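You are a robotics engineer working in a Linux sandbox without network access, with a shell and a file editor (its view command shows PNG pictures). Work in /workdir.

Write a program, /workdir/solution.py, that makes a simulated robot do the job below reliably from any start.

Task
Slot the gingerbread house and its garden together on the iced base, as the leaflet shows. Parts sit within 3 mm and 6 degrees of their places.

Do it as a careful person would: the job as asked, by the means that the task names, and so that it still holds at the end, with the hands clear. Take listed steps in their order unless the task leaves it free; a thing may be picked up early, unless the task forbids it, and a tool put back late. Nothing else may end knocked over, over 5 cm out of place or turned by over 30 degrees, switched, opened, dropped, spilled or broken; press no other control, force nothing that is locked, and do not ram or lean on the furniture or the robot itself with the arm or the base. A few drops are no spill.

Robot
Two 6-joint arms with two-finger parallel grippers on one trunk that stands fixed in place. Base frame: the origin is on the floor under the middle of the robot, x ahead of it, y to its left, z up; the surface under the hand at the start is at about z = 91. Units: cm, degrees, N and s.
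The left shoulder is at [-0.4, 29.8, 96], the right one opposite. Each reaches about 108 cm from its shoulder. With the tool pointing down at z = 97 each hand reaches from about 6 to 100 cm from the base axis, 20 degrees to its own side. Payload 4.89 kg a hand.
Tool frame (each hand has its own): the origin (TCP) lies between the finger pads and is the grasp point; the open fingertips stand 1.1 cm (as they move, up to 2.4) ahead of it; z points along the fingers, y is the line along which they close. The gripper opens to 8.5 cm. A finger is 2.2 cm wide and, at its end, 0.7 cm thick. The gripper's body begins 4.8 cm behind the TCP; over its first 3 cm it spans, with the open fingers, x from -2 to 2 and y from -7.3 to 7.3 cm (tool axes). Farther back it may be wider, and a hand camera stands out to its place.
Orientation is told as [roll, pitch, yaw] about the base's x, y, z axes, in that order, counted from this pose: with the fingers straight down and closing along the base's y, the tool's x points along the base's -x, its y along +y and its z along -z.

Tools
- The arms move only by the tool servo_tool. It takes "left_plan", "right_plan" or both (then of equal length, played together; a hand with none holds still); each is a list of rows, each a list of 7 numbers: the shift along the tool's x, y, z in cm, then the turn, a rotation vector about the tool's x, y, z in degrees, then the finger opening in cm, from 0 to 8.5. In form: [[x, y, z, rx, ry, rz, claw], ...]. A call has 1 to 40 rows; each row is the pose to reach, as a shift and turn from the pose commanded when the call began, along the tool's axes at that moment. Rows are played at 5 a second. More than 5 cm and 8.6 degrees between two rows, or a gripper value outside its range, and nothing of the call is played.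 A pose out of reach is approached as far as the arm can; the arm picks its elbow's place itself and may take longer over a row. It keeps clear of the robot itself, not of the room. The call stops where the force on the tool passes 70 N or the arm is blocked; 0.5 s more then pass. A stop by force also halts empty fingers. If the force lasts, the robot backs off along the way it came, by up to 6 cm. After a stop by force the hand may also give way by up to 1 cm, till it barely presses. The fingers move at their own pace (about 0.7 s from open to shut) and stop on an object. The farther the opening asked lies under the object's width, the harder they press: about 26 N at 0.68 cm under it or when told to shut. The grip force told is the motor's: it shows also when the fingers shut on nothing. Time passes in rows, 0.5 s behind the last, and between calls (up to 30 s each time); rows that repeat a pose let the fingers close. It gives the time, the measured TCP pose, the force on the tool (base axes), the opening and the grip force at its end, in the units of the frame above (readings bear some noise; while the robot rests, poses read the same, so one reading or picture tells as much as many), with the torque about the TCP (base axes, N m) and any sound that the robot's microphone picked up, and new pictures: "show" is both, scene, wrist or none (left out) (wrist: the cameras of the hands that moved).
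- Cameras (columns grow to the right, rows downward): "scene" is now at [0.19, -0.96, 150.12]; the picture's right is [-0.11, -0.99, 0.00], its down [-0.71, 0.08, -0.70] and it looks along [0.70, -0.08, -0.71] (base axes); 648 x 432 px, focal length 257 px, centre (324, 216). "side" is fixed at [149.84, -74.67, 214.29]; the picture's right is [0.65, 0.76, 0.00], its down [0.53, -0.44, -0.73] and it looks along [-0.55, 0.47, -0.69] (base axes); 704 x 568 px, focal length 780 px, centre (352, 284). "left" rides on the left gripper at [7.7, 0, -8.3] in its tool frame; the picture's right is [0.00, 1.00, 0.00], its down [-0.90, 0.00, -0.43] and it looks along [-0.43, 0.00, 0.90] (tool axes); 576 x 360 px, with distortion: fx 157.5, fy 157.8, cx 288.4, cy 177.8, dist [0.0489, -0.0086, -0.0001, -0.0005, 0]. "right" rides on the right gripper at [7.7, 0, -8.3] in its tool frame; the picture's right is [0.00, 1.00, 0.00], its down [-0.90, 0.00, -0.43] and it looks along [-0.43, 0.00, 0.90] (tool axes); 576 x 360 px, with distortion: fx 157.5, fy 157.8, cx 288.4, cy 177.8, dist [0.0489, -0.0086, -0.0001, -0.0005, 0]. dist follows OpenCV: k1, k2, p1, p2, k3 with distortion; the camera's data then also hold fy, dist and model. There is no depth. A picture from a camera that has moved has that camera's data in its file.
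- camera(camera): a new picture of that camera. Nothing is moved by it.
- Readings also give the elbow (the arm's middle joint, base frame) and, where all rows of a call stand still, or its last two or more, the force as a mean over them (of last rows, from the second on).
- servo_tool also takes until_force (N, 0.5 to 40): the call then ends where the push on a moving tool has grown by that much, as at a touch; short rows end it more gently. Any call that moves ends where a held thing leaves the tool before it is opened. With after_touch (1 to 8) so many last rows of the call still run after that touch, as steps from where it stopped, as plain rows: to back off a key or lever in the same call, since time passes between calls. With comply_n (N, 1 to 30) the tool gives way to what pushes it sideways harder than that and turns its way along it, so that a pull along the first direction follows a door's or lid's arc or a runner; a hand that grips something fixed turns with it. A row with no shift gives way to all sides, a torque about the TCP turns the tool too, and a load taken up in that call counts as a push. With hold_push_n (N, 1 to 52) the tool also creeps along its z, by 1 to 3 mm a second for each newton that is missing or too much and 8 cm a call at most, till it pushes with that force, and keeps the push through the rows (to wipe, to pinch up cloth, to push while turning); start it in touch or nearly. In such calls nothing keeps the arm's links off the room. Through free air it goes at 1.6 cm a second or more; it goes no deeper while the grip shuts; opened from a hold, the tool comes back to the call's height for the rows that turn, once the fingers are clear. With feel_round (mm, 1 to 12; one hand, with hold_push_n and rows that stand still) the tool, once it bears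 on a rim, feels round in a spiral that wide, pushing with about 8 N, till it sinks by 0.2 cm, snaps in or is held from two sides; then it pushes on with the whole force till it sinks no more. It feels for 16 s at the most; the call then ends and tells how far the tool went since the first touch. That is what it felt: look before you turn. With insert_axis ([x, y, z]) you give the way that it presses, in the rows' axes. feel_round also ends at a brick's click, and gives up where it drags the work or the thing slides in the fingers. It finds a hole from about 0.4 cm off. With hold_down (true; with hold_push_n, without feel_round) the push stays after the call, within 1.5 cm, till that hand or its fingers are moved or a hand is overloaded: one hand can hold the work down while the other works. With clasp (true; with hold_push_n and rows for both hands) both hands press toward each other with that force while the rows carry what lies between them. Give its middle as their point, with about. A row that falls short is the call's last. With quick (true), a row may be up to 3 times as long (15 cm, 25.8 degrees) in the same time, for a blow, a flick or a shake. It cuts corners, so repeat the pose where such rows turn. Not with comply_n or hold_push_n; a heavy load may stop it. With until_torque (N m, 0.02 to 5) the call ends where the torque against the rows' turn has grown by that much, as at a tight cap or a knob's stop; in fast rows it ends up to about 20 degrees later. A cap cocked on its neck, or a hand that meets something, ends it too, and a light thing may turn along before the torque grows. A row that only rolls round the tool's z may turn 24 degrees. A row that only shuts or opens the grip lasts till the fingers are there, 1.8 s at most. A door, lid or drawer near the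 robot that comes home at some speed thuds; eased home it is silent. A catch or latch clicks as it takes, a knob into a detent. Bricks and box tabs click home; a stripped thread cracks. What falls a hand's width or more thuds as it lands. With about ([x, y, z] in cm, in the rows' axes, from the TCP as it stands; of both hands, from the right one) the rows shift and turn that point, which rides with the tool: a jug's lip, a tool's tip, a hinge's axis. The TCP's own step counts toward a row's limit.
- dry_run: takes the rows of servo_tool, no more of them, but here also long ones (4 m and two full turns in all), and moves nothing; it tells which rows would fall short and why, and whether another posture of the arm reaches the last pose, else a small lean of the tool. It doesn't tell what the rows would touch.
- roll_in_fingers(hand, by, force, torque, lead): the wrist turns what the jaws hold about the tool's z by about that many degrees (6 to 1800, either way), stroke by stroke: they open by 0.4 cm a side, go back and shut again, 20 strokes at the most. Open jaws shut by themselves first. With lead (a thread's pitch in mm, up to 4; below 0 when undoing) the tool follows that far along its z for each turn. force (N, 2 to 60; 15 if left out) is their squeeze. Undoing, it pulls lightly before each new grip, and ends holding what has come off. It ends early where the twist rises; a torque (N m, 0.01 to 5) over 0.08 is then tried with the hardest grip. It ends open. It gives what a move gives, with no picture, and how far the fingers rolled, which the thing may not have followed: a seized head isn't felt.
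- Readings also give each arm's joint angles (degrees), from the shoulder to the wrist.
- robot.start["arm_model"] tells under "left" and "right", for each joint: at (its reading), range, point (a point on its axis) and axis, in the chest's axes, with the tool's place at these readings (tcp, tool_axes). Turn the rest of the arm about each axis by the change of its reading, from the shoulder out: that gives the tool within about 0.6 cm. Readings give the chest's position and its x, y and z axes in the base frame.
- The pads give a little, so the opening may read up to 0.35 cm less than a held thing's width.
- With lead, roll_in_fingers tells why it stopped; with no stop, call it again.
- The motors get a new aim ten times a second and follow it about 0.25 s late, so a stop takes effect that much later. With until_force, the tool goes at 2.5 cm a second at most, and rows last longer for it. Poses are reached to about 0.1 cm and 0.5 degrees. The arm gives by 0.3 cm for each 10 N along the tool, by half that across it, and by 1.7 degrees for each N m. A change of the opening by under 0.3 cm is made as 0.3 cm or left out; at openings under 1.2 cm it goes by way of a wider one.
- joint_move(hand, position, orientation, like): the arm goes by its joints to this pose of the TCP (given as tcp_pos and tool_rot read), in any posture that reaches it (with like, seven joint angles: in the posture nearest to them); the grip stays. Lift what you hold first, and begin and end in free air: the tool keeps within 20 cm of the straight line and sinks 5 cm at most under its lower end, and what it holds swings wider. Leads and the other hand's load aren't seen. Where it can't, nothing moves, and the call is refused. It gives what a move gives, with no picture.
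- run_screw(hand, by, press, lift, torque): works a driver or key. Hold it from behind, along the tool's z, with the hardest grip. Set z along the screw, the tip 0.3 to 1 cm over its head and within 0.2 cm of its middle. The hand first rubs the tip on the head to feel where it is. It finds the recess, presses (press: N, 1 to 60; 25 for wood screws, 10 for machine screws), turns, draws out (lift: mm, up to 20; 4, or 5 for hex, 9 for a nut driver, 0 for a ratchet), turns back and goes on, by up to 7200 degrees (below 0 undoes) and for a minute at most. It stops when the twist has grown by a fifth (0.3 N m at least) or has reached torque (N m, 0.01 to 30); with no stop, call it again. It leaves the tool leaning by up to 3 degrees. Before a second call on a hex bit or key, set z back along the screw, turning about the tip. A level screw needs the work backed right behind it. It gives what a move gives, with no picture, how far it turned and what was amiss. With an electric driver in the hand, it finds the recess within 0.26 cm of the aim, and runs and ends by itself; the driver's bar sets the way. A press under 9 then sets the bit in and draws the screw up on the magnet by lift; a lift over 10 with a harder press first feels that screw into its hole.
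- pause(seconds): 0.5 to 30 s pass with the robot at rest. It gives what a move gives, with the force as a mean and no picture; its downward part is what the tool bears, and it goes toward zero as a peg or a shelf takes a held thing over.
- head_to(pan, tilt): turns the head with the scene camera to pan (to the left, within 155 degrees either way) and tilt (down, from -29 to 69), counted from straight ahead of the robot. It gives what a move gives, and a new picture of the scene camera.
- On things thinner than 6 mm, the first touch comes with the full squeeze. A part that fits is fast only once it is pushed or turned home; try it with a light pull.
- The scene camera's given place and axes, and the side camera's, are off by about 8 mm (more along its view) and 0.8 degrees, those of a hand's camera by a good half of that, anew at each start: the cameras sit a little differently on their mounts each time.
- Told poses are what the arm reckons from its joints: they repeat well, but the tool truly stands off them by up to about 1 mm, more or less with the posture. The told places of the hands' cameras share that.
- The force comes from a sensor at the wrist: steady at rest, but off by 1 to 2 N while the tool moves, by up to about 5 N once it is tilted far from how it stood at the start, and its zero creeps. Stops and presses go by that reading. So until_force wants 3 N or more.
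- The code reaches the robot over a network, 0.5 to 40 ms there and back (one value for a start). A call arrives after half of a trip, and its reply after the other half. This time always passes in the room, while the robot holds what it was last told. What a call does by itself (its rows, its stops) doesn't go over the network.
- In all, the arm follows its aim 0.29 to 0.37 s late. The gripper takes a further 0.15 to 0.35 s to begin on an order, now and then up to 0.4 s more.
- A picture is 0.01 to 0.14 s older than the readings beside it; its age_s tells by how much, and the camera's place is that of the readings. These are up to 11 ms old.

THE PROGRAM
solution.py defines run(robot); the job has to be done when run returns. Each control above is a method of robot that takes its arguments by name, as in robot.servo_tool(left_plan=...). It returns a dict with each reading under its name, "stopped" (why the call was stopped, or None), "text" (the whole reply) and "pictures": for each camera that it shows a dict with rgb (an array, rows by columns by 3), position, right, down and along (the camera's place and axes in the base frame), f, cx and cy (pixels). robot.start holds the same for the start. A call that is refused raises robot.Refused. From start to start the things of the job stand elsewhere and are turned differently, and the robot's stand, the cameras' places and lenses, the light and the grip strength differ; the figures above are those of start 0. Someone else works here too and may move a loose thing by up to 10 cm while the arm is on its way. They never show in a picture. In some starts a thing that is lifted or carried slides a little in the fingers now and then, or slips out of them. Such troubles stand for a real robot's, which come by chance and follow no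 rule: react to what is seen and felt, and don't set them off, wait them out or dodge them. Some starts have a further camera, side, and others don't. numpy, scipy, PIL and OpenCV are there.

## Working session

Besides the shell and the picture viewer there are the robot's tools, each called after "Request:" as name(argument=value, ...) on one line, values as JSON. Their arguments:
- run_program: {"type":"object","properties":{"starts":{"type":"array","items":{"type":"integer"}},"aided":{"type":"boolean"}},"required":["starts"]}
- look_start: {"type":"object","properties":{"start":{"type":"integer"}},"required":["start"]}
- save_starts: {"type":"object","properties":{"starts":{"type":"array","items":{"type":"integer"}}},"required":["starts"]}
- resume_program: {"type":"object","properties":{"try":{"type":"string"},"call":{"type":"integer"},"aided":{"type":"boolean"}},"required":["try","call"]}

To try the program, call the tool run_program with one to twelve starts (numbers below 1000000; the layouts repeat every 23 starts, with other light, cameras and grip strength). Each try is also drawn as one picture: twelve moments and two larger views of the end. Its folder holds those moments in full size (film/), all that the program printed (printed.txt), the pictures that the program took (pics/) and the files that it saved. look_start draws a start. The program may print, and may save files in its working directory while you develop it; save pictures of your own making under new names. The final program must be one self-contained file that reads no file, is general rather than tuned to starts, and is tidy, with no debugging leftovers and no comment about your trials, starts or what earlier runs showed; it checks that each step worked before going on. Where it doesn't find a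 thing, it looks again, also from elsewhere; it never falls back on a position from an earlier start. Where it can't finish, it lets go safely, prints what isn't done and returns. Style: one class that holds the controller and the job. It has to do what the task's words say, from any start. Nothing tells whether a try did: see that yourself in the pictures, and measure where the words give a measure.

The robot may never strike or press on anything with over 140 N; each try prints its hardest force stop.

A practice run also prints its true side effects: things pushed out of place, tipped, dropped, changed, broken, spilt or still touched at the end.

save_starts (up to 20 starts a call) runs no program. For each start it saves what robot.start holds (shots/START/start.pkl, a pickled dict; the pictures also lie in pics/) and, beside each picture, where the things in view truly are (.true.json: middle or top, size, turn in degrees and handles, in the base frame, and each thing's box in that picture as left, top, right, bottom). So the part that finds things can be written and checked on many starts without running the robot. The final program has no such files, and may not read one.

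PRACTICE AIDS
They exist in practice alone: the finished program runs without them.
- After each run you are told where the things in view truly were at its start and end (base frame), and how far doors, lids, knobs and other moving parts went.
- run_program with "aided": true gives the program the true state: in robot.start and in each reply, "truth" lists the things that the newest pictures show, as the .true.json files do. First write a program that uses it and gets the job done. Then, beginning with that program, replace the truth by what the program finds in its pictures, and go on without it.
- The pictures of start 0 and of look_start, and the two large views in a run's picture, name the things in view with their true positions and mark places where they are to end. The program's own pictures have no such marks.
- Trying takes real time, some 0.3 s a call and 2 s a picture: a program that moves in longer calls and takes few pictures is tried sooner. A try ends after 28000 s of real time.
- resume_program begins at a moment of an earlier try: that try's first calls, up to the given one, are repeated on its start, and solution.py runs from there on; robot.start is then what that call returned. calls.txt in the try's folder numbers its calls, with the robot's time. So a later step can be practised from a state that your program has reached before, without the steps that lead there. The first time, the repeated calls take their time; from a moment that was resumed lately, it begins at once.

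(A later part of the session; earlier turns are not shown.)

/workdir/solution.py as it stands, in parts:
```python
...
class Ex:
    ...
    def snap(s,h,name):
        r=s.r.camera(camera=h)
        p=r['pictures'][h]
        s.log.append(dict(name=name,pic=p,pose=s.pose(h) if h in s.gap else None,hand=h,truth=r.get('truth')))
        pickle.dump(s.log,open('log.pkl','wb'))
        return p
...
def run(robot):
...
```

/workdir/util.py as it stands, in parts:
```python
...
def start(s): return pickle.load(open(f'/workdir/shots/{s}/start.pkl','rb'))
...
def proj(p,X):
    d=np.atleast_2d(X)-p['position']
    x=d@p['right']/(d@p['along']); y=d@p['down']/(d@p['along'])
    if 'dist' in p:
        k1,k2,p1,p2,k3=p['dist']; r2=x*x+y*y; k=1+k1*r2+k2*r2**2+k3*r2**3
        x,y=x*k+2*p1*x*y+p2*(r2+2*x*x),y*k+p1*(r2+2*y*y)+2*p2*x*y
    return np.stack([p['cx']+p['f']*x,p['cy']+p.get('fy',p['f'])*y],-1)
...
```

```bash
cd /workdir; cut -c1-420 runs/008_start12/printed.txt | head -75
```

```text
[ 50.64  37.52 125.15] [-0.001  1.     0.001] [58.35, 37.47, 116.83] [0.0, 0.0, 0.0]
{'stopped': None, 't': 0.0, 'left_tcp_pos': [58.35, 37.47, 116.83], 'left_tool_rot': [0.0, 0.0, 0.0], 'left_contact_force': [0.0, 0.0, 0.0], 'left_wrist_torque': [0.0, 0.0, 0.0], 'left_finger_gap': 8.51, 'left_grip_force': 0.1, 'left_joint angles': [-9.8, 2.3, 0.0, 84.0, 86.3, 90.0, -9.8], 'left_elbow': [7.81, 41.61, 138.49], 'right_tcp_pos': [37.76, -8.95, 124.09], 'right_tool_rot': [0.0, 0.0, 0.0], 'right_contact_f
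right -> [ 35 -40 125] err [-0.02  0.03  0.03] [0.1 0.  0. ] None [-0.2, 0.4, -0.4] [-23.5, -28.3, 0.0, 94.5, 66.2, 89.9, -23.5]
left -> [ 50  20 118] err [-0.01 -0.03  0.  ] [-0.  -0.2 -0. ] None [0.1, 0.3, -0.2] [10.8, -2.4, 0.0, 86.9, 84.8, 90.0, 30.8]
a 5.3 [50.01, 20.0, 117.99] [-0.1, -0.1, 20.0] [10.7, -2.4, 0.0, 87.0, 84.7, 89.9, 30.7]
jm [0, 0, 0, 0] 6.1 [50.01, 20.0, 117.99] [-0.1, -0.1, 20.0] None
    7.2 [50.01, 20.0, 117.99] [-0.1, -0.1, 20.0] [10.7, -2.4, 0.0, 87.0, 84.7, 89.9, 30.7]
jm [0.03, 0, 0, 0.1] 8.0 [50.01, 20.0, 117.99] [-0.1, -0.1, 20.0] None
    9.0 [50.01, 20.0, 117.99] [-0.1, -0.1, 20.0] [10.7, -2.4, 0.0, 87.0, 84.7, 89.9, 30.7]
jm [0.06, 0.02, 0, 0.2] 9.8 [50.01, 20.0, 117.99] [-0.1, -0.1, 20.0] None
    10.9 [50.01, 20.0, 117.99] [-0.1, -0.1, 20.0] [10.7, -2.4, 0.0, 87.0, 84.7, 89.9, 30.7]
jm [0.06, 0.05, 0.04, 0.3] 11.7 [50.01, 20.0, 117.99] [-0.1, -0.1, 20.0] None
    12.7 [50.01, 20.0, 117.99] [-0.1, -0.1, 20.0] [10.7, -2.4, 0.0, 87.0, 84.7, 89.9, 30.7]
jm [1.03, 0.05, 0.04, 0.3] 13.6 [51.01, 20.09, 118.07] [-0.1, 0.0, 20.4] None
    14.6 [51.01, 20.1, 118.07] [-0.1, 0.0, 20.5] [10.4, -1.1, 0.0, 85.6, 84.6, 89.9, 30.9]
jm [5.03, 3.05, 0.04, 10.3] 15.5 [55.05, 23.08, 118.05] [-0.1, 0.0, 30.3] None
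    16.6 [55.04, 23.07, 118.03] [-0.1, -0.1, 30.2] [6.3, 2.4, 0.0, 82.1, 84.6, 90.0, 36.6]
jm [0.02, 0.02, 0.02, 0.2] 17.5 [49.95, 20.01, 118.05] [-0.1, -0.2, 20.0] None
    18.5 [50.0, 20.05, 118.02] [-0.1, 0.0, 20.1] [10.7, -2.3, 0.0, 86.9, 84.6, 89.9, 30.8]
rows [0, 0, 0, 0, 0, 0] 2 19.6 [50.0, 20.05, 118.02] [-0.1, 0.0, 20.1]
    20.6 [50.0, 20.05, 118.02] [-0.1, 0.0, 20.1] [10.7, -2.3, 0.0, 86.9, 84.6, 90.0, 30.8]
rows [0, 0.03, 0, 0, 0, 0] 2 21.6 [50.0, 20.04, 118.02] [-0.1, 0.0, 20.1]
    22.6 [50.0, 20.05, 118.02] [-0.1, 0.0, 20.1] [10.7, -2.3, 0.0, 86.9, 84.6, 90.0, 30.8]
rows [0, 0.03, 0, 0, 0, 0] 2 23.7 [50.0, 20.05, 118.02] [-0.1, 0.0, 20.1]
    24.7 [50.0, 20.05, 118.02] [-0.1, 0.0, 20.1] [10.7, -2.3, 0.0, 86.9, 84.6, 90.0, 30.8]
rows [0, 0.03, 0, 0, 0, 0] 2 25.7 [49.98, 20.14, 118.01] [-0.1, 0.0, 20.1]
    26.8 [49.99, 20.13, 118.0] [-0.1, 0.0, 20.1] [10.6, -2.4, 0.0, 86.9, 84.6, 90.0, 30.7]
rows [0, 0.03, 0, 0, 0, 0] 2 27.8 [49.98, 20.13, 118.01] [-0.1, 0.0, 20.1]
    28.8 [49.98, 20.13, 118.01] [-0.1, 0.0, 20.1] [10.6, -2.4, 0.0, 86.9, 84.6, 90.0, 30.7]
rows [0, 0, 0, 0, 0, 0.15] 2 29.9 [49.98, 20.13, 118.01] [-0.1, 0.0, 20.1]
    30.9 [49.98, 20.13, 118.01] [-0.1, 0.0, 20.1] [10.6, -2.4, 0.0, 86.9, 84.6, 90.0, 30.7]
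rows [0, 0, 0, 0, 0, 0.15] 2 31.9 [49.98, 20.13, 118.01] [-0.1, 0.0, 20.1]
    32.9 [49.98, 20.13, 118.01] [-0.1, 0.0, 20.1] [10.6, -2.4, 0.0, 86.9, 84.6, 89.9, 30.7]
rows [0, 0, 0, 0, 0, 0.15] 2 34.0 [49.98, 20.13, 118.01] [-0.1, 0.0, 19.6]
    35.0 [49.98, 20.13, 118.01] [-0.1, 0.0, 19.6] [10.6, -2.4, 0.0, 86.9, 84.6, 89.9, 30.2]
rows [0, 0, 0, 0, 0, 0.15] 2 36.0 [49.98, 20.13, 118.01] [-0.1, 0.0, 19.6]
    37.1 [49.98, 20.13, 118.01] [-0.1, 0.0, 19.6] [10.6, -2.4, 0.0, 86.9, 84.6, 89.9, 30.2]
rows [0, 0, 0, 2.0, 0, 0] 8 39.3 [49.94, 20.19, 118.01] [0.1, -0.3, 19.7]
    40.3 [49.94, 20.19, 118.01] [0.1, -0.3, 19.7] [10.7, -2.6, 0.0, 87.1, 84.7, 90.2, 30.3]
rows [0, 0, 0, 2.0, 0, 0] 8 42.5 [49.93, 20.19, 118.0] [0.0, 0.2, 19.7]
    43.6 [49.93, 20.19, 118.0] [0.0, 0.2, 19.7] [10.5, -2.4, 0.0, 86.9, 84.4, 89.9, 30.1]
rows [0, 0, 0, 2.0, 0, 0] 8 45.8 [49.94, 20.2, 118.05] [0.0, 0.0, 19.7]
    46.8 [49.94, 20.2, 118.05] [0.0, 0.0, 19.7] [10.5, -2.4, 0.0, 86.9, 84.4, 90.0, 30.2]
rows [0, 0, 0, np.float64(3.0), np.float64(0.0), np.float64(0.0)] 8 49.0 [49.96, 20.24, 118.07] [-0.1, 0.0, 19.3]
    50.1 [49.97, 20.24, 118.05] [-0.1, 0.0, 19.3] [10.4, -2.5, 0.0, 86.9, 84.4, 89.9, 29.7]
rows [0, 0, 0, np.float64(3.0), np.float64(0.0), np.float64(0.0)] 8 52.3 [49.92, 20.25, 118.09] [-0.1, 0.2, 19.4]
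    53.4 [49.92, 20.25, 118.08] [-0.1, 0.2, 19.4] [10.4, -2.5, 0.0, 86.9, 84.2, 89.8, 29.8]
rows [0, 0, 0, np.float64(3.0), np.float64(0.0), np.float64(0.0)] 8 55.6 [49.94, 20.26, 118.05] [0.0, 0.0, 18.9]
    56.6 [49.94, 20.25, 118.04] [0.0, 0.1, 18.9] [10.5, -2.5, 0.0, 86.9, 84.4, 90.0, 29.4]
rows [0, 0.03, 0, 0, 0, 0] 2 57.6 [49.94, 20.25, 118.04] [0.0, 0.1, 18.9]
    58.7 [49.94, 20.25, 118.04] [0.0, 0.1, 18.9] [10.5, -2.5, 0.0, 86.9, 84.4, 90.0, 29.4]
rows [0, 0.03, 0, 0, 0, 0] 2 59.7 [49.94, 20.25, 118.04] [0.0, 0.1, 18.9]
    60.7 [49.94, 20.25, 118.04] [0.0, 0.1, 18.9] [10.5, -2.5, 0.0, 86.9, 84.4, 90.0, 29.4]
rows [0, 0.03, 0, 0, 0, 0] 2 61.7 [49.88, 20.35, 118.03] [0.0, 0.0, 18.9]
    62.8 [49.88, 20.35, 118.02] [0.0, 0.1, 18.9] [10.4, -2.6, 0.0, 87.0, 84.4, 90.0, 29.3]
rows [0, 0.03, 0, 0, 0, 0] 2 63.8 [49.88, 20.35, 118.03] [0.0, 0.1, 18.9]
    64.8 [49.88, 20.35, 118.02] [0.0, 0.1, 18.9] [10.4, -2.6, 0.0, 87.0, 84.4, 90.0, 29.3]
rows [0, 0.03, 0, 0, 0, 0] 2 65.9 [49.88, 20.35, 118.03] [0.0, 0.0, 18.9]
    66.9 [49.88, 20.35, 118.03] [0.0, 0.1, 18.9] [10.4, -2.6, 0.0, 87.0, 84.4, 90.0, 29.3]
rows [0, 0.03, 0, 0, 0, 0] 2 67.9 [49.88, 20.44, 118.04] [0.0, 0.1, 18.9]
    69.0 [49.88, 20.44, 118.04] [0.0, 0.1, 18.9] [10.2, -2.7, 0.0, 87.1, 84.4, 90.0, 29.2]
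rows [0, 0.03, 0, 0, 0, 0] 2 70.0 [49.88, 20.44, 118.04] [0.0, 0.1, 18.9]
    71.0 [49.88, 20.44, 118.04] [0.0, 0.1, 18.9] [10.2, -2.7, 0.0, 87.1, 84.4, 90.0, 29.2]
rows [0, 0.03, 0, 0, 0, 0] 2 72.0 [49.88, 20.44, 118.04] [0.0, 0.1, 18.9]
    73.1 [49.88, 20.44, 118.04] [0.0, 0.1, 18.9] [10.2, -2.7, 0.0, 87.1, 84.4, 90.0, 29.2]
rows [0, 0.03, 0, 0, 0, 0] 2 74.1 [49.88, 20.44, 118.04] [0.0, 0.1, 18.9]
    75.1 [49.88, 20.44, 118.04] [0.0, 0.1, 18.9] [10.2, -2.7, 0.0, 87.1, 84.4, 90.0, 29.2]
t: 76.0
left_tcp_pos: [49.88, 20.44, 118.04]
left_tool_rot: [0.0, 0.1, 18.9]
left_contact_force: [0.4, -0.4, -0.1]
left_mean force: [0.33, -0.29, -0.24]
left_wrist_torque: [0.06, 0.04, 0.01]
left_finger_gap: 8.51
left_grip_force: 0.0
```

```bash
cd /workdir
mkdir -p src; cat > src/a_model.py <<'E'
"""Slots the gingerbread house and its garden together on the iced base.

Every thing is modelled as a set of convex pieces. The same models serve to find the things in
the pictures, to measure their poses by their edges, and to keep the hands clear of them.
Lengths are in cm, angles in degrees, forces in N. A pose is a 4 x 4 matrix.
"""
from functools import lru_cache
from itertools import combinations, product
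from types import SimpleNamespace

import cv2
import numpy as np
from numpy.linalg import inv, norm
from scipy.spatial import ConvexHull
from scipy.spatial.transform import Rotation

# ---------------------------------------------------------------- poses

UP = np.array([0.0, 0.0, 1.0])


def pose(shift=(0, 0, 0), turn=(0, 0, 0)):
    """The pose with this shift and this rotation vector."""
    matrix = np.eye(4)
    matrix[:3, :3] = cv2.Rodrigues(np.radians(np.array(turn, float)))[0]
    matrix[:3, 3] = shift
    return matrix


def step(numbers):
    return pose(numbers[:3], numbers[3:6])


def numbers_of(matrix):
    """The shift and the rotation vector of a pose, as six numbers."""
    return np.r_[matrix[:3, 3], Rotation.from_matrix(matrix[:3, :3]).as_rotvec(degrees=True)]


def carry(matrix, points):
    return np.asarray(points) @ matrix[:3, :3].T + matrix[:3, 3]


def unit(vectors):
    return vectors / (norm(vectors, axis=-1, keepdims=True) + 1e-12)


def from_axes(origin, z_axis, y_hint):
    """The pose with this z axis whose y axis is nearest to the hint."""
    z = unit(np.array(z_axis, float))
    x = unit(np.cross(y_hint, z))
    return np.vstack([np.c_[x, np.cross(z, x), z, origin], [0, 0, 0, 1]])


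def angle(a, b):
    return np.degrees(np.arccos(np.clip(unit(a) @ unit(b), -1, 1)))


def ramp(value, zero_at, one_at):
    return np.clip((value - zero_at) / (one_at - zero_at), 0, 1)


SAME = pose()
HALF_TURN = pose(turn=(0, 0, 180))
FINGERS_DOWN = pose(turn=(0, 180, 0))

# ---------------------------------------------------------------- shapes

COLOURS = {
    "table": (158, 150, 138), "wood": (145, 118, 84), "white": (172, 172, 172),
    "hole": (50, 42, 36), "ginger": (118, 66, 36), "green": (20, 62, 28), "pink": (185, 135, 150),
    "red": (140, 40, 38), "yellow": (165, 130, 30), "black": (30, 30, 30), "unknown": (0, 0, 0)}
COLOUR_NUMBER = {name: number for number, name in enumerate(COLOURS)}
LOG_COLOUR = np.log(np.array(list(COLOURS.values())) + 6.0)


def piece(colour, corners, spacing=0.35):
    """A convex piece: its planes, and points along its edges with their directions."""
    corners = np.unique(np.round(corners, 5), axis=0)
    planes = np.unique(ConvexHull(corners).equations.round(4) + 0.0, axis=0)
    lies_on = (np.abs(corners @ planes[:, :3].T + planes[:, 3]) < 3e-3).astype(int)
    points, directions = [], []
    for i, j in np.argwhere(np.triu(lies_on @ lies_on.T >= 2, 1)):
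        edge = corners[j] - corners[i]
        if norm(edge) > 0.05:
            count = int(np.ceil(norm(edge) / spacing))
            points += [corners[i] + edge * (k + 0.5) / count for k in range(count)]
            directions += [unit(edge)] * count
    low, high = corners.min(0), corners.max(0)
    bounds = np.r_[np.c_[np.eye(3), -high], np.c_[-np.eye(3), low]]
    return SimpleNamespace(
        colour=COLOUR_NUMBER[colour], corners=corners, planes=np.r_[planes, bounds],
        centre=(low + high) / 2, radius=norm(high - low) / 2,
        points=np.array(points), directions=np.array(directions))


def box(colour, x, y, z, spacing=0.35):
    return piece(colour, list(product(x, y, z)), spacing)


def plate(colour, middle, *sides):
    """A plate 0.8 thick from convex outlines (x, z): one across its middle, the others mirrored."""
    outlines = [middle + [(-x, z) for x, z in middle]]
    outlines += [[(sign * x, z) for x, z in side] for side in sides for sign in (1, -1)]
    return [piece(colour, [(x, y, z) for x, z in outline for y in (-0.4, 0.4)])
            for outline in outlines]


def rod(colour, radius, span, at=SAME, spacing=0.35):
    """A round rod along z."""
    turns = np.arange(16) * np.pi / 8
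    ring = 1.013 * radius * np.c_[np.cos(turns), np.sin(turns)]
    return piece(colour, carry(at, [(x, y, z) for x, y in ring for z in span]), spacing)


def directions_all_round(count):
    z = np.linspace(-1, 1, 2 * count + 1)[1::2]
    turns = np.arange(count) * np.pi * (3 - np.sqrt(5))
    return np.c_[np.sqrt(1 - z * z) * np.cos(turns), np.sqrt(1 - z * z) * np.sin(turns), z]


def marking(x, y, length, width=0.88):
    """The mouth of a slot in the base."""
    return box("hole", (x - length / 2, x + length / 2), (y - width / 2, y + width / 2),
               (-0.01, 0.01), 0.25)


def lollipop(colour):
    """Its origin is the middle of the ball; the stick points along -z."""
    return [piece(colour, 1.215 * directions_all_round(110)), rod("white", 0.27, (-STICK, -1.1))]


TABLE_TOP = 91.0
BOARD_TOP = 92.2
STICK = 5.2
ALONG_X = pose(turn=(0, 90, 0))
GABLE_SIDES = ([(4.55, 0), (5.45, 0), (5.45, 3), (4.55, 3)],
               [(5.45, 0), (6.9, 0), (6.9, 5), (5.45, 6.45)],
               [(6.9, 0), (8, 0), (8, 5.05), (7.47, 5.57), (6.9, 5)])
TREE_TIERS = ([(0.45, 0.8), (3.2, 0.8), (2.05, 3.4), (0.45, 3.4)],
              [(0.45, 3.4), (2.6, 3.4), (1.35, 5.8), (0.45, 5.8)])

# A plate's origin is where its middle meets the top of the base; the base's is on its top.
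SHAPES = {
    "table": [box("table", (25, 125), (-75, 95), (-4, 0), 50)],
    "board": [box("wood", (-12.5, 67.3), (-25.65, 7.65), (-1.2, 0), 1.5),
              box("wood", (-9.5, 9.5), (-10.8, 6.3), (0, 2.2), 1),
              box("wood", (45.5, 64.5), (-9.05, 6.75), (0, 2.2), 1),
              *[box("wood", (x - 0.5, x + 0.5), (-13.4, -11.4), (0, 1), 1) for x in (51, 59)]],
    "leaflet": [piece("unknown", [(x, y, z) for x in (-11, 32)
                                  for y, z in ((16.5, -1), (24, 29.5), (29, 29.5), (36, -1))], 50)],
    "base": [box("white", (-14, 14), (-11, 11), (-2.1, 0), 1.5),
             box("white", (-14.5, 14.5), (-11.5, 11.5), (-2.4, -2.1), 1.5),
             marking(-4.5, 8.5, 5.1), marking(-7.5, -0.5, 2.48), marking(-1.5, -0.5, 2.48),
             marking(9.5, 5.5, 2.49), marking(9.5, -4.5, 2.49),
             marking(-10.1, -9.2, 3.69), marking(1.1, -9.2, 3.69),
             marking(-8.5, -5.5, 0.64, 0.64), marking(-0.5, -5.5, 0.64, 0.64),
             *[rod("hole", 0.66, (-0.01, 0.03), pose((-4.5, -2.2 - 1.95 * k, 0)))
               for k in range(5)]],
    "door gable": plate("ginger", [(1.5, 5.1), (1.5, 10.4), (0, 11.9)],
                        [(1.5, 0), (4.55, 0), (4.55, 7.35), (1.5, 10.4)],
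                        [(0, 5.1), (1.5, 4.3), (1.5, 5.1)],
                        [(1.8, 0), (1.8, -1.2), (4.2, -1.2), (4.2, 0)], *GABLE_SIDES),
    "window gable": plate("ginger", [(4.55, 0), (4.55, 7.35), (0, 11.9)],
                          [(0, 0), (0, -1.2), (2.5, -1.2), (2.5, 0)], *GABLE_SIDES),
    "wall": plate("ginger", [(6.4, 3), (6.4, 6)], [(0, 0), (4.05, 0), (4.05, 3), (0, 3)],
                  [(4.95, 0), (6.4, 0), (6.4, 3), (4.95, 3)]),
    "lower tree half": plate("green", [(0.45, -1.2), (0.45, 3.8)], *TREE_TIERS,
                             [(0.45, -1.2), (1.2, -1.2), (1.2, 0.8), (0.45, 0.8)],
                             [(0.45, 5.8), (1.85, 5.8), (1.06, 7.5), (0.45, 7.5)]),
    "pointed tree half": plate("green", [(1.85, 5.8), (0, 9.8)], *TREE_TIERS,
                               [(0.45, 0), (1.2, 0), (1.2, 0.8), (0.45, 0.8)],
                               [(0, 3.8), (0.45, 3.8), (0.45, 5.8), (0, 5.8)]),
    "fence": plate("ginger", [(0.6, 0), (0.6, 2.7), (0, 3.3)],
                   [(0, 0), (0, -1.2), (1.8, -1.2), (1.8, 0)],
                   *[[(x - 0.6, 0), (x + 0.6, 0), (x + 0.6, 2.7), (x, 3.3), (x - 0.6, 2.7)]
                     for x in (1.2, 2.4)]),
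    "roof": [box("ginger", (-4.9, 4.9), (-6.5, 6.5), (-0.4, 0.4), 0.5), rod("pink", 1, (0.4, 2.2))],
    "candy stick": [rod("red" if k % 2 else "white", 0.6,
                        (11 * k / 15 - 5.5, 11 * (k + 1) / 15 - 5.5), ALONG_X) for k in range(15)],
    "red lollipop": lollipop("red"),
    "yellow lollipop": lollipop("yellow"),
}

# ---------------------------------------------------------------- the robot

SIDES = {"left": 1, "right": -1}
UPPER_ARM, FOREARM, SIDE_STEP, WRIST_STEP, HAND_LENGTH = 42.5, 39.2, 13.4, 10.0, 24.21
SHOULDER = np.array([6.0, -42.0, 96.0])
JOINT_RANGE = np.array([(-110, 110), (-60, 100), (16, 150), (-55, 260), (22, 158), (-168, 168)])
SHIFT_STEP, TURN_STEP = 0.1, 0.5


def finger_tip(gap):
    """How far the finger tips stand ahead of the TCP."""
    return np.sqrt(5.7 ** 2 - (gap / 2 - 0.6) ** 2) - 3.3


@lru_cache(maxsize=None)
def gripper(gap):
    """The pieces of a hand at this opening, in its tool frame; the two pads come first."""
    g, tip = gap / 2, finger_tip(gap)
    links = [("black", 1.1, [(g, tip), (g + 0.72, tip), (g + 0.72, tip - 3.8), (g, tip - 3.8)]),
             ("unknown", 1.1, [(g + 0.7, tip - 0.65), (g + 1.45, tip - 0.9),
                               (g + 1.45, tip - 4), (g + 0.7, tip - 4)]),
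             ("unknown", 1.4, [(g, tip - 3.8), (g + 1.45, tip - 3.9), (g + 3.1, tip - 4.6),
                               (g + 3.1, tip - 6), (g, tip - 6.3)]),
             ("unknown", 1.4, [(g + 3.1, tip - 4.6), (6.4 + 0.2 * g, -6.6 - 0.5 * g),
                               (6.4 + 0.2 * g, -8.5 - 0.4 * g), (3, -10), (g + 1.5, tip - 6)]),
             ("unknown", 2.0, [(g, tip - 4.9), (g + 1.4, tip - 4.9), (2, -10), (0.6, -10)])]
    pieces = [piece(colour, [(x, sign * y, z) for y, z in outline for x in (-half, half)], 0.5)
              for colour, half, outline in links for sign in (1, -1)]
    palm = [(x, sign * y, z) for half, y, z in ((1.9, 2.8, -4.8), (3.2, 4, -7), (3.8, 4, -9.3))
            for x in (-half, half) for sign in (1, -1)]
    return pieces + [piece("unknown", palm, 0.7), rod("unknown", 4, (-19, -9.3), spacing=2),
                     box("unknown", (-6.2, -3.5), (-2, 2), (-12.5, -8), 0.7)]


@lru_cache(maxsize=None)
def gripper_points(gap):
    """Points all over a hand and its camera, to measure clearances with."""
    pieces = gripper(gap) + [box("unknown", (4, 9.7), (-2.4, 2.4), (-12, -7.8), 0.7)]
    return np.vstack([array for p in pieces for array in (p.points, p.corners)])


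def mirrored(matrix, hand):
    """The left arm is the mirror image of the right one."""
    mirror = np.diag([1.0, -SIDES[hand], 1, 1])
    return mirror @ matrix @ mirror


def joints_for(hand, tool):
    """The six joint angles for a tool pose, or None where they are out of the working range."""
    x, _, z, tcp = mirrored(tool, hand)[:3].T
    wrist = tcp - HAND_LENGTH * z - SHOULDER
    if norm(wrist[:2]) < 1.5 * SIDE_STEP:
        return None
    swing = np.arctan2(wrist[1], wrist[0]) - np.arcsin(SIDE_STEP / norm(wrist[:2]))
    ahead = np.array([np.cos(swing), np.sin(swing), 0])
    aside = np.array([-ahead[1], ahead[0], 0])
    link = unit(np.cross(z, aside))
    end = wrist - WRIST_STEP * link
    out, up = end @ ahead, end[2]
    cosine = (out ** 2 + up ** 2 - UPPER_ARM ** 2 - FOREARM ** 2) / (2 * UPPER_ARM * FOREARM)
    elbow = np.arccos(np.clip(cosine, -1, 1))
    lift = np.arctan2(out, up) - np.arctan2(FOREARM * np.sin(elbow), UPPER_ARM + FOREARM * cosine)
    pitch = lift + elbow + np.arctan2(link[2], link @ ahead)
    roll = np.arctan2(np.cross(-link, x) @ z, -link @ x)
    joints = np.degrees([swing, lift, elbow, pitch, np.arccos(z @ aside), roll])
    return joints if np.all((joints > JOINT_RANGE[:, 0]) & (joints < JOINT_RANGE[:, 1])) else None


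def arm_at(hand, joints):
    """The tool pose at these joint angles, and balls (x, y, z, radius) that enclose the arm."""
    swing, lift, elbow, pitch, tilt, roll = np.radians(joints)
    ahead = np.array([np.cos(swing), np.sin(swing), 0])
    aside = np.array([-ahead[1], ahead[0], 0])
    upper, fore, link = (np.sin(a) * ahead + np.cos(a) * UP
                         for a in (lift, lift + elbow, lift + elbow - pitch + np.pi / 2))
    bend = SHOULDER + UPPER_ARM * upper
    end = bend + FOREARM * fore
    corner = end + SIDE_STEP * aside
    wrist = corner + WRIST_STEP * link
    z = np.cos(tilt) * aside + np.sin(tilt) * np.cross(aside, link)
    x = -np.cos(roll) * link - np.sin(roll) * np.cross(z, link)
    tool = np.vstack([np.c_[x, np.cross(z, x), z, wrist + HAND_LENGTH * z], [0, 0, 0, 1]])
    chain = [bend + SIDE_STEP * aside, bend, end, corner, wrist, wrist + 5 * z]
    centres = np.vstack([np.linspace(a, b, int(norm(b - a) / 4) + 2)
                         for a, b in zip(chain, chain[1:])])
    return mirrored(tool, hand), np.c_[centres * (1, -SIDES[hand], 1), np.full(len(centres), 6.0)]


# ---------------------------------------------------------------- rays and distances

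def distance_to(pieces, points, radii, limit):
    """The least distance from balls to pieces, counted up to the limit."""
    for p in pieces:
        near = norm(points - p.centre, axis=1) < p.radius + radii + limit
        if near.any():
            gaps = (points[near] @ p.planes[:, :3].T + p.planes[:, 3]).max(1) - radii[near]
            limit = min(limit, gaps.min())
    return limit


def hits(p, origin, rays):
    """The rays (unit vectors) that hit a piece, and how far they run."""
    to_centre = p.centre - origin
    near = np.flatnonzero(to_centre @ to_centre - np.maximum(rays @ to_centre, 0) ** 2
                          < p.radius ** 2)
    slopes = rays[near] @ p.planes[:, :3].T + 1e-12
    runs = -(p.planes[:, :3] @ origin + p.planes[:, 3]) / slopes
    enter = np.where(slopes < 0, runs, -np.inf).max(1)
    leave = np.where(slopes > 0, runs, np.inf).min(1)
    hit = (enter < leave) & (enter > 0)
    return near[hit], enter[hit]


# ---------------------------------------------------------------- pictures

def project(lens, points):
    """Array coordinates (column, row) of points that are given in the camera's frame."""
    depth = np.maximum(points[..., 2], 1e-3)
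    x, y = points[..., 0] / depth, points[..., 1] / depth
    k1, k2, p1, p2, _ = lens.get("dist", np.zeros(5))
    square = np.minimum(x * x + y * y, 5)
    scale = 1 + square * (k1 + k2 * square)
    column = x * scale + 2 * p1 * x * y + p2 * (square + 2 * x * x)
    row = y * scale + p1 * (square + 2 * y * y) + 2 * p2 * x * y
    return np.stack([lens["cx"] + lens["f"] * column,
                     lens["cy"] + lens.get("fy", lens["f"]) * row], -1) - 0.5


def sample(image, pixels):
    """The image's values at a two-dimensional array of pixels; 0 outside it."""
    pixels = np.clip(pixels, -9, 9999).astype(np.float32)
    return cv2.remap(image, pixels[..., 0], pixels[..., 1], cv2.INTER_LINEAR)


def colour_maps(image):
    """For each telling colour, how much each pixel looks like it (0 to 1)."""
    logs = np.log(cv2.GaussianBlur(image, (0, 0), 0.7) + 4)
    warm, sunny = logs[..., 0] - logs[..., 1], logs[..., 1] - logs[..., 2]
    light = logs[..., 1] - np.percentile(logs[..., 1], 90)
    around = cv2.morphologyEx(logs, cv2.MORPH_CLOSE, np.ones((13, 13)))
    white = ramp(around[..., 0] - around[..., 2], 0.3, 0.15) * ramp(
        around[..., 1] - np.percentile(logs[..., 1], 90), -0.7, -0.4)
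    return {
        "ginger": ramp(warm, 0.28, 0.42) * ramp(sunny - 0.35 * warm, 0, 0.15)
        * ramp(sunny - warm, 0.75, 0.5),
        "green": ramp(warm, -0.15, -0.4) * ramp(sunny, 0.2, 0.4),
        "pink": ramp(warm, 0.1, 0.2) * ramp(warm, 0.7, 0.5) * ramp(sunny, 0.08, -0.02)
        * ramp(light, -1.3, -0.9),
        "red": ramp(warm, 0.4, 0.7) * ramp(sunny - 0.35 * warm, 0.1, -0.05),
        "yellow": ramp(sunny - warm, 0.4, 0.7) * ramp(warm, -0.05, 0.08) * ramp(light, -1.4, -1),
        "hole": ramp(around[..., 1] - logs[..., 1], 0.12, 0.6) * white,
        "white": white * ramp(around[..., 1] - logs[..., 1], 0.3, 0.1)}


def find_edges(image, pixels, normals, colours, reach):
    """Looks along each normal for the step from the first of its two colours to the second.

    Gives how far from the pixel the step lies, and whether there is one.
    """
    half = int(np.clip(reach, 3, 7))
    places = np.arange(-2 * reach - half, 2 * reach + half + 1) / 2
    profiles = sample(image, pixels[:, None] + places[:, None] * normals[:, None])
    soften = np.eye(3) - 0.22
    expected = (LOG_COLOUR[colours[:, 1]] - LOG_COLOUR[colours[:, 0]]) @ soften
    size = norm(expected, axis=1, keepdims=True)
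    sums = np.cumsum(np.log(profiles + 6) @ soften, axis=1)
    sums = np.concatenate([np.zeros_like(sums[:, :1]), sums], axis=1)
    at = np.arange(half, len(places) - half)
    steps = (sums[:, at + half + 1] - sums[:, at + 1] - sums[:, at] + sums[:, at - half]) / half
    strength = np.where(size > 0.15, np.einsum("nmc,nc->nm", steps, expected) / size ** 2,
                        norm(steps, axis=2) / 0.12)
    peaks = np.zeros(strength.shape, bool)
    peaks[:, 1:-1] = (strength[:, 1:-1] >= strength[:, :-2]) & (strength[:, 1:-1] > strength[:, 2:])
    merit = peaks * np.minimum(strength, 0.8 + 0.1 * strength) * (1 - 0.4 * (places[at] / reach) ** 2)
    best = merit.argmax(1)
    rows = np.arange(len(best))
    window = profiles[rows[:, None], at[best][:, None] + np.arange(-3, 4)]
    rises = np.maximum(np.einsum("nmc,nc->nm", np.diff(window, axis=1),
                                 window[:, -1] - window[:, 0]), 1e-6) ** 2
    offsets = places[at[best]] + rises @ np.arange(-1.25, 1.3, 0.5) / rises.sum(1)
    return offsets, peaks[rows, best] & (strength[rows, best] > 0.25)


def solve(errors, spread, start):
    """The numbers that make the pixel errors small, robustly, and lie about `spread` from 0."""
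    numbers = np.array(start, float)
    for width in (3, 1.5, 0.8, 0.5, 0.5):
        now = errors(numbers)
        slopes = np.stack([errors(numbers + 1e-3 * e) - now for e in np.eye(len(numbers))], 1) * 1e3
        weighted = slopes.T * (1.5 / (1 + (now / width) ** 2))
        numbers -= np.linalg.solve(weighted @ slopes + np.diag(spread ** -2.0),
                                   weighted @ now + numbers / spread ** 2)
    return numbers
E
python3 - <<'E'
import sys,time; sys.path.insert(0,'/workdir/src')
t=time.time()
from a_model import *
print(time.time()-t)
for k,v in SHAPES.items(): print(k,len(v),sum(len(p.points) for p in v),max(len(p.planes) for p in v))
print(len(gripper_points(2.0)))
from util import *
for s in (0,5,12):
  S=start(s)
  for h in SIDES:
    T=pose(S[h+'_tcp_pos']); T[:3,:3]=Rotation.from_euler('xyz',S[h+'_tool_rot'],degrees=True).as_matrix(); T=T@FINGERS_DOWN
    q=joints_for(h,T); print(h,q.round(1),S[h+'_joint angles'],np.abs(arm_at(h,q)[0]-T).max(),arm_at(h,q)[1][[0,4],:3].round(1),S[h+'_elbow'])
print(repr(S['pictures']['left']['right']),repr(S['pictures']['left']['position']))
rng=np.random.default_rng(0); n=0
for i in range(500):
    T=pose(rng.uniform([30,-40,95],[80,40,125]),rng.normal(size=3)*25)@FINGERS_DOWN@pose(turn=(0,0,rng.uniform(-180,180)))
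    for h in SIDES:
        q=joints_for(h,T)
        if q is not None: n+=1; assert np.abs(arm_at(h,q)[0]-T).max()<1e-6
print(n)
E
```

```text
0.36792898178100586
table 1 28 12
board 5 656 12
leaflet 1 12 12
base 16 976 24
door gable 13 1137 13
window gable 9 861 13
wall 5 524 12
lower tree half 9 544 12
pointed tree half 9 511 12
fence 7 439 13
roof 2 352 24
candy stick 15 1200 24
red lollipop 2 880 222
yellow lollipop 2 880 222
1386
left [27.9  6.2 78.8 85.1 90.  27.8] [27.8, 6.2, 0.0, 78.9, 85.1, 90.0, 27.8] 8.853362487570848e-12 [[  3.8  28.  138.2]
 [ 10.1  39.8 138.2]] [9.7, 39.2, 138.31]
right [-11.7 -18.7  98.6  79.9  90.1 -11.6] [-11.7, -18.6, 0.0, 98.6, 79.9, 90.1, -11.6] 9.805489753489383e-12 [[ -4.6 -26.1 136.3]
 [ -7.3 -39.2 136.3]] [-7.19, -38.6, 136.3]
left [28.8 -5.  76.7 71.6 90.  28.8] [28.8, -5.0, 0.0, 76.7, 71.7, 90.0, 28.8] 8.753886504564434e-12 [[ -3.7  32.  138.3]
 [  2.7  43.8 138.3]] [2.4, 43.19, 138.29]
right [13.8 -7.2 78.8 71.5 90.  13.8] [13.8, -7.2, 0.0, 78.7, 71.5, 90.0, 13.8] 9.72022462519817e-12 [[ -2.4 -30.3 138.2]
 [  0.8 -43.3 138.2]] [0.6, -42.6, 138.21]
left [-9.8  2.3 84.  86.2 90.  -9.8] [-9.8, 2.3, 0.0, 84.0, 86.3, 90.0, -9.8] 9.86233317235019e-12 [[ 10.   29.1 138.5]
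 [  7.7  42.3 138.5]] [7.81, 41.61, 138.49]
right [29.1 -5.5 80.7 75.2 90.  29.1] [29.2, -5.5, 0.0, 80.7, 75.3, 90.0, 29.2] 8.746781077206833e-12 [[ -4.1 -32.3 138.3]
 [  2.4 -44.  138.3]] [2.08, -43.41, 138.3]
array([-5.e-04,  1.e+00,  5.e-04]) array([ 50.64,  37.52, 125.15])
665
```

```bash
cd /workdir; cat > src/b_job.py <<'E'


# ---------------------------------------------------------------- the job

# Where each part stands in its rack, in the frame of the board that carries both racks.
RACKED = {
    "wall 1": (0, -9, 0.3), "wall 2": (0, -4.5, 0.3),
    "door gable": (0, 0, 1.5), "window gable": (0, 4.5, 1.5),
    "fence 1": (50, -3.25, 1.5), "fence 2": (60, -3.25, 1.5),
    "lower tree half 1": (50, 0.95, 1.5), "lower tree half 2": (60, 0.95, 1.5),
    "pointed tree half 1": (50, 5.15, 0.3), "pointed tree half 2": (60, 5.15, 0.3),
    "candy stick": (55, -12.4, 1.4)}
LOOSE = ("roof 1", "roof 2", "red lollipop", "yellow lollipop")
TABLE_MIDDLE = np.array([64.0, 3.0, BOARD_TOP])
TABLE_REACH = np.array([36.0, 62.0])
FULL_GAP = 8.5


def kind_of(name):
    return name.rstrip(" 12")


def spread(*numbers):
    return np.array(numbers, float)


class GingerbreadBuilder:
    """Keeps a model of the table, moves the arms through it and builds the house."""

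    def __init__(self, robot):
        self.robot = robot
        self.tools, self.gaps, self.forces = {}, {}, {}
        self.openings = dict.fromkeys(SIDES, FULL_GAP)
        self.parent, self.local = {}, {}
        self.read(robot.start)
        self.put("table", pose((0, 0, TABLE_TOP)))
        for hand in SIDES:
            self.put(hand + " camera", self.told_pose(robot.start["pictures"][hand]), hand)

    # ------------------------------------------------------------ the model of the table

    def put(self, name, world_pose, parent=None):
        """Notes where a thing is; from now on it rides with its parent."""
        self.local[name] = inv(self.pose_of(parent)) @ world_pose
        self.parent[name] = parent

    def pose_of(self, name, view=None):
        """A thing's pose in the robot's base frame, now or when a view was taken."""
        if name is None:
            return SAME
        if name in SIDES:
            return (view or self).tools[name]
        return self.pose_of(self.parent[name], view) @ self.local[name]

    def middle_of(self, name):
        corners = np.vstack([p.corners for p in self.pieces_of(name)])
        return carry(self.pose_of(name), (corners.min(0) + corners.max(0)) / 2)

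    def pieces_of(self, name, view=None):
        if name in SIDES:
            return gripper(round((view or self).gaps[name], 1))
        return SHAPES.get(kind_of(name), [])

    def riders(self, name):
        return [n for n, parent in self.parent.items() if parent == name and self.pieces_of(n)]

    def clearance(self, hand, joints, gap, limit, ignore=(), load=()):
        """How near the arm, and the points of a load (tool frame), come to anything else."""
        tool, balls = arm_at(hand, joints)
        points = carry(tool, np.vstack([gripper_points(round(gap, 1)), *load]))
        radii = np.r_[np.zeros(len(points)), balls[:, 3]]
        points = np.vstack([points, balls[:, :3]])
        other = self.other(hand)
        for name in [*self.local, other]:
            if name not in ignore and self.parent.get(name) != hand and self.pieces_of(name):
                limit = distance_to(self.pieces_of(name), carry(inv(self.pose_of(name)), points),
                                    radii, limit)
        others = arm_at(other, self.joints[other])[1]
        return min(limit, (norm(balls[:, None, :3] - others[:, :3], axis=2)
                           - balls[:, 3:] - others[:, 3]).min() - 3)

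    @staticmethod
    def other(hand):
        return "left" if hand == "right" else "right"

    # ------------------------------------------------------------ moving

    def read(self, reply):
        self.joints = {hand: np.delete(reply[hand + "_joint angles"], 2) for hand in SIDES}
        for hand in SIDES:
            turn = Rotation.from_euler("xyz", reply[hand + "_tool_rot"], degrees=True)
            self.tools[hand] = pose(reply[hand + "_tcp_pos"],
                                    turn.as_rotvec(degrees=True)) @ FINGERS_DOWN
            self.gaps[hand] = reply[hand + "_finger_gap"]
            self.forces[hand] = np.array(reply.get(hand + "_mean force")
                                         or reply[hand + "_contact_force"])
        self.joints["left"] = self.joints["left"] * (1, 1, 1, 1, 1, 1)

    def play(self, hand, rows, **options):
        """Plays rows of six numbers with the opening that the hand is to have."""
        plan = [[*map(float, row), float(self.openings[hand])] for row in rows]
        reply = self.robot.servo_tool(**{hand + "_plan": plan}, **options)
        self.read(reply)
        return reply

    def leg(self, hand, start, end):
        """Joint angles from start to end, one set for each row, setting off and ending gently."""
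        tools = [arm_at(hand, joints)[0] for joints in np.linspace(start, end, 9)]
        steps = np.array([numbers_of(inv(a) @ b) for a, b in zip(tools, tools[1:])])
        rows = 8 * max(norm(steps[:, :3], axis=1).max() / 4.2, norm(steps[:, 3:], axis=1).max() / 7.4,
                       np.abs(end - start).max() / 8 / 9)
        count = int(rows * np.pi / 2) + 2
        return [start + (end - start) * (1 - np.cos(np.pi * k / count)) / 2
                for k in range(1, count + 1)]

    def raised(self, hand, tool, rise):
        """Joint angles for the tool so much higher, drawn in toward the shoulder if need be."""
        inward = unit((SHOULDER * (1, -SIDES[hand], 1) - tool[:3, 3]) * (1, 1, 0))
        for drawn_in in range(0, rise + 1, 2):
            joints = joints_for(hand, pose(rise * UP + drawn_in * inward) @ tool)
            if joints is not None:
                return joints
        return None

    def route(self, hand, goal):
        """Rows of joint angles that lead to the goal clear of everything, or None."""
        start, first, last = self.tools[hand], self.joints[hand], joints_for(hand, goal)
        if last is None:
            return None
        load = [carry(self.local[name], p.points[::2])
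                for name in self.riders(hand) for p in self.pieces_of(name)]
        gap = self.gaps[hand] if load else self.openings[hand]
        ends = [(tool[:3, 3], self.clearance(hand, joints, gap, 2.5, load=load))
                for tool, joints in ((start, first), (goal, last))]

        @lru_cache(maxsize=None)
        def is_free(a, b):
            length = norm(arm_at(hand, a)[0][:3, 3] - arm_at(hand, b)[0][:3, 3])
            count = int(max(length / 2, np.abs(np.subtract(a, b)).max() / 8)) + 2
            for joints in np.linspace(a, b, count + 1)[1:]:
                tcp = arm_at(hand, joints)[0][:3, 3]
                need = min(2.5, *(room - 0.1 + 0.12 * norm(tcp - at) for at, room in ends))
                if self.clearance(hand, joints, gap, need, load=load) < need:
                    return False
            return True

        for up, down in sorted(product((0, 4, 8, 13, 19, 26), repeat=2), key=sum):
            stops = [first, self.raised(hand, start, up) if up else first,
                     self.raised(hand, goal, down), last]
            if any(joints is None for joints in stops):
                continue
            legs = [(a, b) for a, b in zip(stops, stops[1:]) if np.abs(a - b).max() > 0.01]
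            if all(is_free(tuple(a), tuple(b)) for a, b in legs):
                return [joints for a, b in legs for joints in self.leg(hand, a, b)] + [last]
        return None

    def travel(self, hand, goal):
        """Takes the tool to the goal through free air; tells whether it got there."""
        route = self.route(hand, goal)
        if route is None:
            return False
        tools = [arm_at(hand, joints)[0] for joints in route]
        while tools:
            rows = []
            while tools and len(rows) < 40 and not (rows and norm(rows[-1][3:]) > 140):
                rows.append(numbers_of(inv(self.tools[hand]) @ tools.pop(0)))
            if self.play(hand, rows)["stopped"]:
                return False
        miss = numbers_of(inv(self.tools[hand]) @ goal)
        return norm(miss[:3]) < 0.6 and norm(miss[3:]) < 2

    def park(self, hand):
        rest = pose((31, 58 * SIDES[hand], 126), (0, 0, 10 * SIDES[hand])) @ FINGERS_DOWN
        return norm(self.tools[hand][:3, 3] - rest[:3, 3]) < 1 or self.travel(hand, rest)

    # ------------------------------------------------------------ seeing

    @staticmethod
    def told_pose(picture):
        return from_axes(picture["position"], picture["along"], picture["down"])

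    def view_from(self, camera, picture):
        image = picture["rgb"].astype(np.float32)
        return SimpleNamespace(camera=camera + " camera", lens=picture, image=image, maps=None,
                               rows=180 if camera in SIDES else len(image),
                               tools=dict(self.tools), gaps=dict(self.gaps))

    def snap(self, hand):
        reply = self.play(hand, np.zeros((2, 6)), show="wrist")
        return self.view_from(hand, reply["pictures"][hand])

    def overview(self, pan=0):
        reply = self.robot.head_to(pan=pan, tilt=42)
        self.read(reply)
        self.put("scene camera", self.told_pose(reply["pictures"]["scene"]))
        return self.view_from("scene", reply["pictures"]["scene"])

    def look(self, hand, point, offset, roll=None):
        """A list of one view of the point from about that offset, or of none if there is no way."""
        inward = unit((SHOULDER * (1, -SIDES[hand], 1) - point) * (1, 1, 0))
        wish = np.r_[self.joints[hand][:5], self.joints[hand][5] if roll is None else roll]
        choices = []
        for lean, farther, turn in product((0, 0.25, 0.5, 0.9), (1, 1.25, 1.6), range(0, 360, 30)):
            away = unit(unit(offset) + lean * inward) * norm(offset) * farther
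            tool = (from_axes(point + away, -away, (0, 1, 0)) @ pose(turn=(0, 0, turn))
                    @ pose(-self.local[hand + " camera"][:3, 3]))
            joints = joints_for(hand, tool)
            if joints is not None and joints[2] > 25:
                choices.append((4 * lean + 5 * farther + norm(joints - wish) / 90, joints, tool))
        for _, joints, tool in sorted(choices, key=lambda choice: choice[0])[:60]:
            if self.clearance(hand, joints, self.openings[hand], 3) >= 3 and self.travel(hand, tool):
                return [self.snap(hand)]
        return []

    def cast(self, view, rays):
        """How far rays from the camera run in the model, and the colours that they meet."""
        eye = self.pose_of(view.camera, view)[:3, 3]
        runs, colours = np.full(len(rays), np.inf), np.zeros(len(rays), int)
        for name in [*self.local, *SIDES]:
            into = inv(self.pose_of(name, view))
            origin, turned = carry(into, eye), rays @ into[:3, :3].T
            for p in self.pieces_of(name, view):
                which, run = hits(p, origin, turned)
                nearer = run < runs[which]
                runs[which[nearer]], colours[which[nearer]] = run[nearer], p.colour
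        return runs, colours

    def edges(self, name, view, reach):
        """Pairs the thing's edges, where the model says that they show, with the picture's."""
        pieces = self.pieces_of(name, view)[{"base": slice(2, None)}.get(name, slice(None))]
        pieces = [p for p in pieces if p.colour != COLOUR_NUMBER["unknown"]]
        points = np.vstack([p.points for p in pieces])
        camera = self.pose_of(view.camera, view)
        to_camera = inv(camera) @ self.pose_of(name, view)
        seen = carry(to_camera, points)
        rays = unit(seen)
        across = unit(np.cross(rays, np.vstack([p.directions for p in pieces]) @ to_camera[:3, :3].T))
        pixels = project(view.lens, seen)
        keep = np.flatnonzero((rays[:, 2] > 0.42) & np.all(pixels > reach + 3, axis=1)
                              & np.all(pixels < np.array(view.image.shape[1::-1]) - reach - 4, axis=1))

        def either_side(width):
            turned = np.vstack([unit(rays[keep] + sign * width * across[keep]) for sign in (-1, 1)])
            runs, colours = self.cast(view, turned @ camera[:3, :3].T)
            return runs.reshape(2, -1).min(0), colours.reshape(2, -1).T

        runs, colours = either_side(1e-4)
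        shows = ((np.abs(runs - norm(seen[keep], axis=1)) < 0.15) & (colours[:, 0] != colours[:, 1])
                 & np.all(colours != COLOUR_NUMBER["unknown"], axis=1))
        keep, colours = keep[shows], colours[shows]
        single = np.unique((pixels[keep] / 1.5).round(), axis=0, return_index=True)[1]
        keep, colours = keep[single], colours[single]
        lone = np.all(either_side(1.6 / view.lens["f"])[1] == colours, axis=1)
        keep, colours = keep[lone], colours[lone]
        if not len(keep):
            return None
        along = project(view.lens, seen[keep] + 0.01 * np.cross(across[keep], rays[keep])) - pixels[keep]
        normals = unit(along[:, ::-1] * (1, -1))
        aside = project(view.lens, seen[keep] + 0.01 * across[keep]) - pixels[keep]
        normals *= np.sign((normals * aside).sum(1))[:, None]
        offsets, found = find_edges(view.image, pixels[keep], normals, colours, reach)
        return SimpleNamespace(name=name, view=view, points=points[keep][found], count=len(keep),
                               normals=normals[found],
                               pixels=(pixels[keep] + offsets[:, None] * normals)[found])

    def edge_errors(self, edges):
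        view = edges.view
        to_camera = inv(self.pose_of(view.camera, view)) @ self.pose_of(edges.name, view)
        return ((project(view.lens, carry(to_camera, edges.points)) - edges.pixels)
                * edges.normals).sum(1)

    def fit(self, spreads, views, reach=4, seen=None):
        """Adjusts the poses of things, each by about its spread, till their edges match the views.

        Gives the share of the edges that then match.
        """
        before = {name: self.local[name] for name in spreads}
        numbers, pairs = np.zeros(6 * len(spreads)), []

        def errors(trial):
            for name, six in zip(spreads, trial.reshape(-1, 6)):
                self.local[name] = before[name] @ step(six)
            return np.concatenate([self.edge_errors(edges) for edges in pairs])

        for width in [r for r in (12, 7, 4) if r <= reach] + [2.5, 2]:
            pairs = [edges for name in seen or spreads for view in views
                     if (edges := self.edges(name, view, width))]
            if not pairs:
                return 0.0
            numbers = solve(errors, np.concatenate(list(spreads.values())), numbers)
            errors(numbers)
        return (np.abs(errors(numbers)) < 0.8).sum() / max(sum(edges.count for edges in pairs), 12)

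    def probes(self, name, members):
        """Points in and round a thing (its own frame) that should show a colour, or should not."""
        inside, outside = {}, {}
        for member in members:
            at = inv(self.pose_of(name)) @ self.pose_of(member)
            for p in self.pieces_of(member):
                colour, spokes = list(COLOURS)[p.colour], p.points - p.centre
                if colour not in ("wood", "white") or member == "base":
                    inside.setdefault(colour, []).append(carry(at, p.centre + 0.7 * spokes))
                    if len(members) == 1 and colour != "white":
                        outside.setdefault(colour, []).append(p.points + 0.8 * unit(spokes * (1, 1, 0)))
        probes = []
        for groups, weight in ((inside, 1), (outside, -0.7)):
            for colour, points in groups.items():
                points = np.vstack(points)
                points = points[np.random.default_rng(0).permutation(len(points))[:60]]
                probes.append((colour, points, weight / len(points) / len(inside)))
        return probes

    def scan(self, name, views, around, extent, heights, yaws, members=None, avoid=()):
        """Tries a thing all over an area and leaves it where its colours fit best; gives that fit."""
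        cell = 0.4
        probes = self.probes(name, members or [name])
        border = int(max(norm(points[:, :2], axis=1).max() for _, points, _ in probes) / cell) + 2
        counts = (np.broadcast_to(extent, 2) / cell).astype(int)
        grid = np.stack(np.meshgrid(*[centre + cell * np.arange(-n - border, n + border + 1)
                                      for centre, n in zip(around, counts)], indexing="ij"), -1)
        rows, columns = 2 * counts + 1
        places = grid[border:-border, border:-border]

        @lru_cache(maxsize=None)
        def layer(colour, z):
            total, weight = 0.0, 0.1
            for view in views:
                view.maps = view.maps or colour_maps(view.image)
                seen = carry(inv(self.pose_of(view.camera, view)),
                             np.dstack([grid, np.full(grid.shape[:2], z)]))
                pixels = project(view.lens, seen)
                shows = (unit(seen)[..., 2] > 0.42) * sample(np.ones_like(view.image[:view.rows, :, 0]), pixels)
                total, weight = total + shows * sample(view.maps[colour], pixels), weight + shows
            return (total / weight).astype(np.float32)

        taken = sum(norm(places - point[:2], axis=2) < 6 for point in avoid)
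        best = (-np.inf,)
        for height, yaw in product(heights, yaws):
            score = np.zeros((rows, columns), np.float32) - taken
            for colour, points, weight in probes:
                for x, y, z in carry(pose((0, 0, height), (0, 0, yaw)), points):
                    i, j = border + round(x / cell), border + round(y / cell)
                    score += weight * layer(colour, round(z * 2) / 2)[i:i + rows, j:j + columns]
            if score.max() > best[0]:
                best = score.max(), pose((*places.reshape(-1, 2)[score.argmax()], height), (0, 0, yaw))
        self.put(name, best[1])
        return best[0]
E
cat > src/c_run.py <<'E'


def run(robot):
    GingerbreadBuilder(robot).build()
E
cat > src/z_debug.py <<'E'


import pickle, time
def run(robot):
    np.set_printoptions(suppress=True,precision=2,linewidth=170)
    b=GingerbreadBuilder(robot); views=[]
    T=robot.start.get('truth')
    for h in SIDES: print(b.park(h), b.joints[h], joints_for(h,b.tools[h]))
    v=b.overview(); views.append(('scene',v))
    b.put('board',SAME); b.put('base',SAME)
    for n,p in RACKED.items(): b.put(n,pose(p),'board')
    b.put('leaflet',SAME,'board')
    t=time.process_time()
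    print('board',b.scan('board',[v],(72,34),(22,28),[BOARD_TOP],np.arange(-115,-64,1.5),list(RACKED)),numbers_of(b.pose_of('board')),time.process_time()-t)
    print('base',b.scan('base',[v],(56,5),(24,32),[94.6],np.arange(0,360,3)),numbers_of(b.pose_of('base')),time.process_time()-t)
    for h in SIDES:
        c=b.pose_of('base')[:3,3]
        for off,roll in (((0,0,26),0),((-11,0,21),90),((0,11,21),140),((9,0,22),20),((0,-11,21),-70),((0,0,19),-140)):
            for w in b.look(h,c,np.array(off,float),roll): views.append((h+' base',w)); print(h,off,b.joints[h],time.process_time()-t)
        c=carry(b.pose_of('board'),(0,-2,5) if h=='left' else (55,-2,4))
        for off in ((-14,6,24),(5,-7,27)):
            for w in b.look(h,c,np.array(off,float)): views.append((h+' rack',w)); print(h,off,b.joints[h],time.process_time()-t)
        print(b.park(h))
    for _,w in views: w.maps=None; w.image=None
    pickle.dump(dict(views=views,local=b.local,parent=b.parent,start={k:v for k,v in robot.start.items()}),open('survey.pkl','wb'))
E
cat > mk <<'E'
#!/bin/bash
cd /workdir
if [ "$1" = final ]; then cat src/a_model.py src/b_job.py src/c_run.py > solution.py
else cat src/a_model.py src/b_job.py src/c_run.py src/${1:-z_debug}.py > solution.py; fi
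python3 -c "import solution"
E
chmod +x mk; sed -i 's/"leaflet": \[piece("unknown"/"leaflet": [piece("white"/' src/a_model.py; sed -i '/self.joints\["left"\] = /d' src/b_job.py; ./mk
```

```text
(no output)
```

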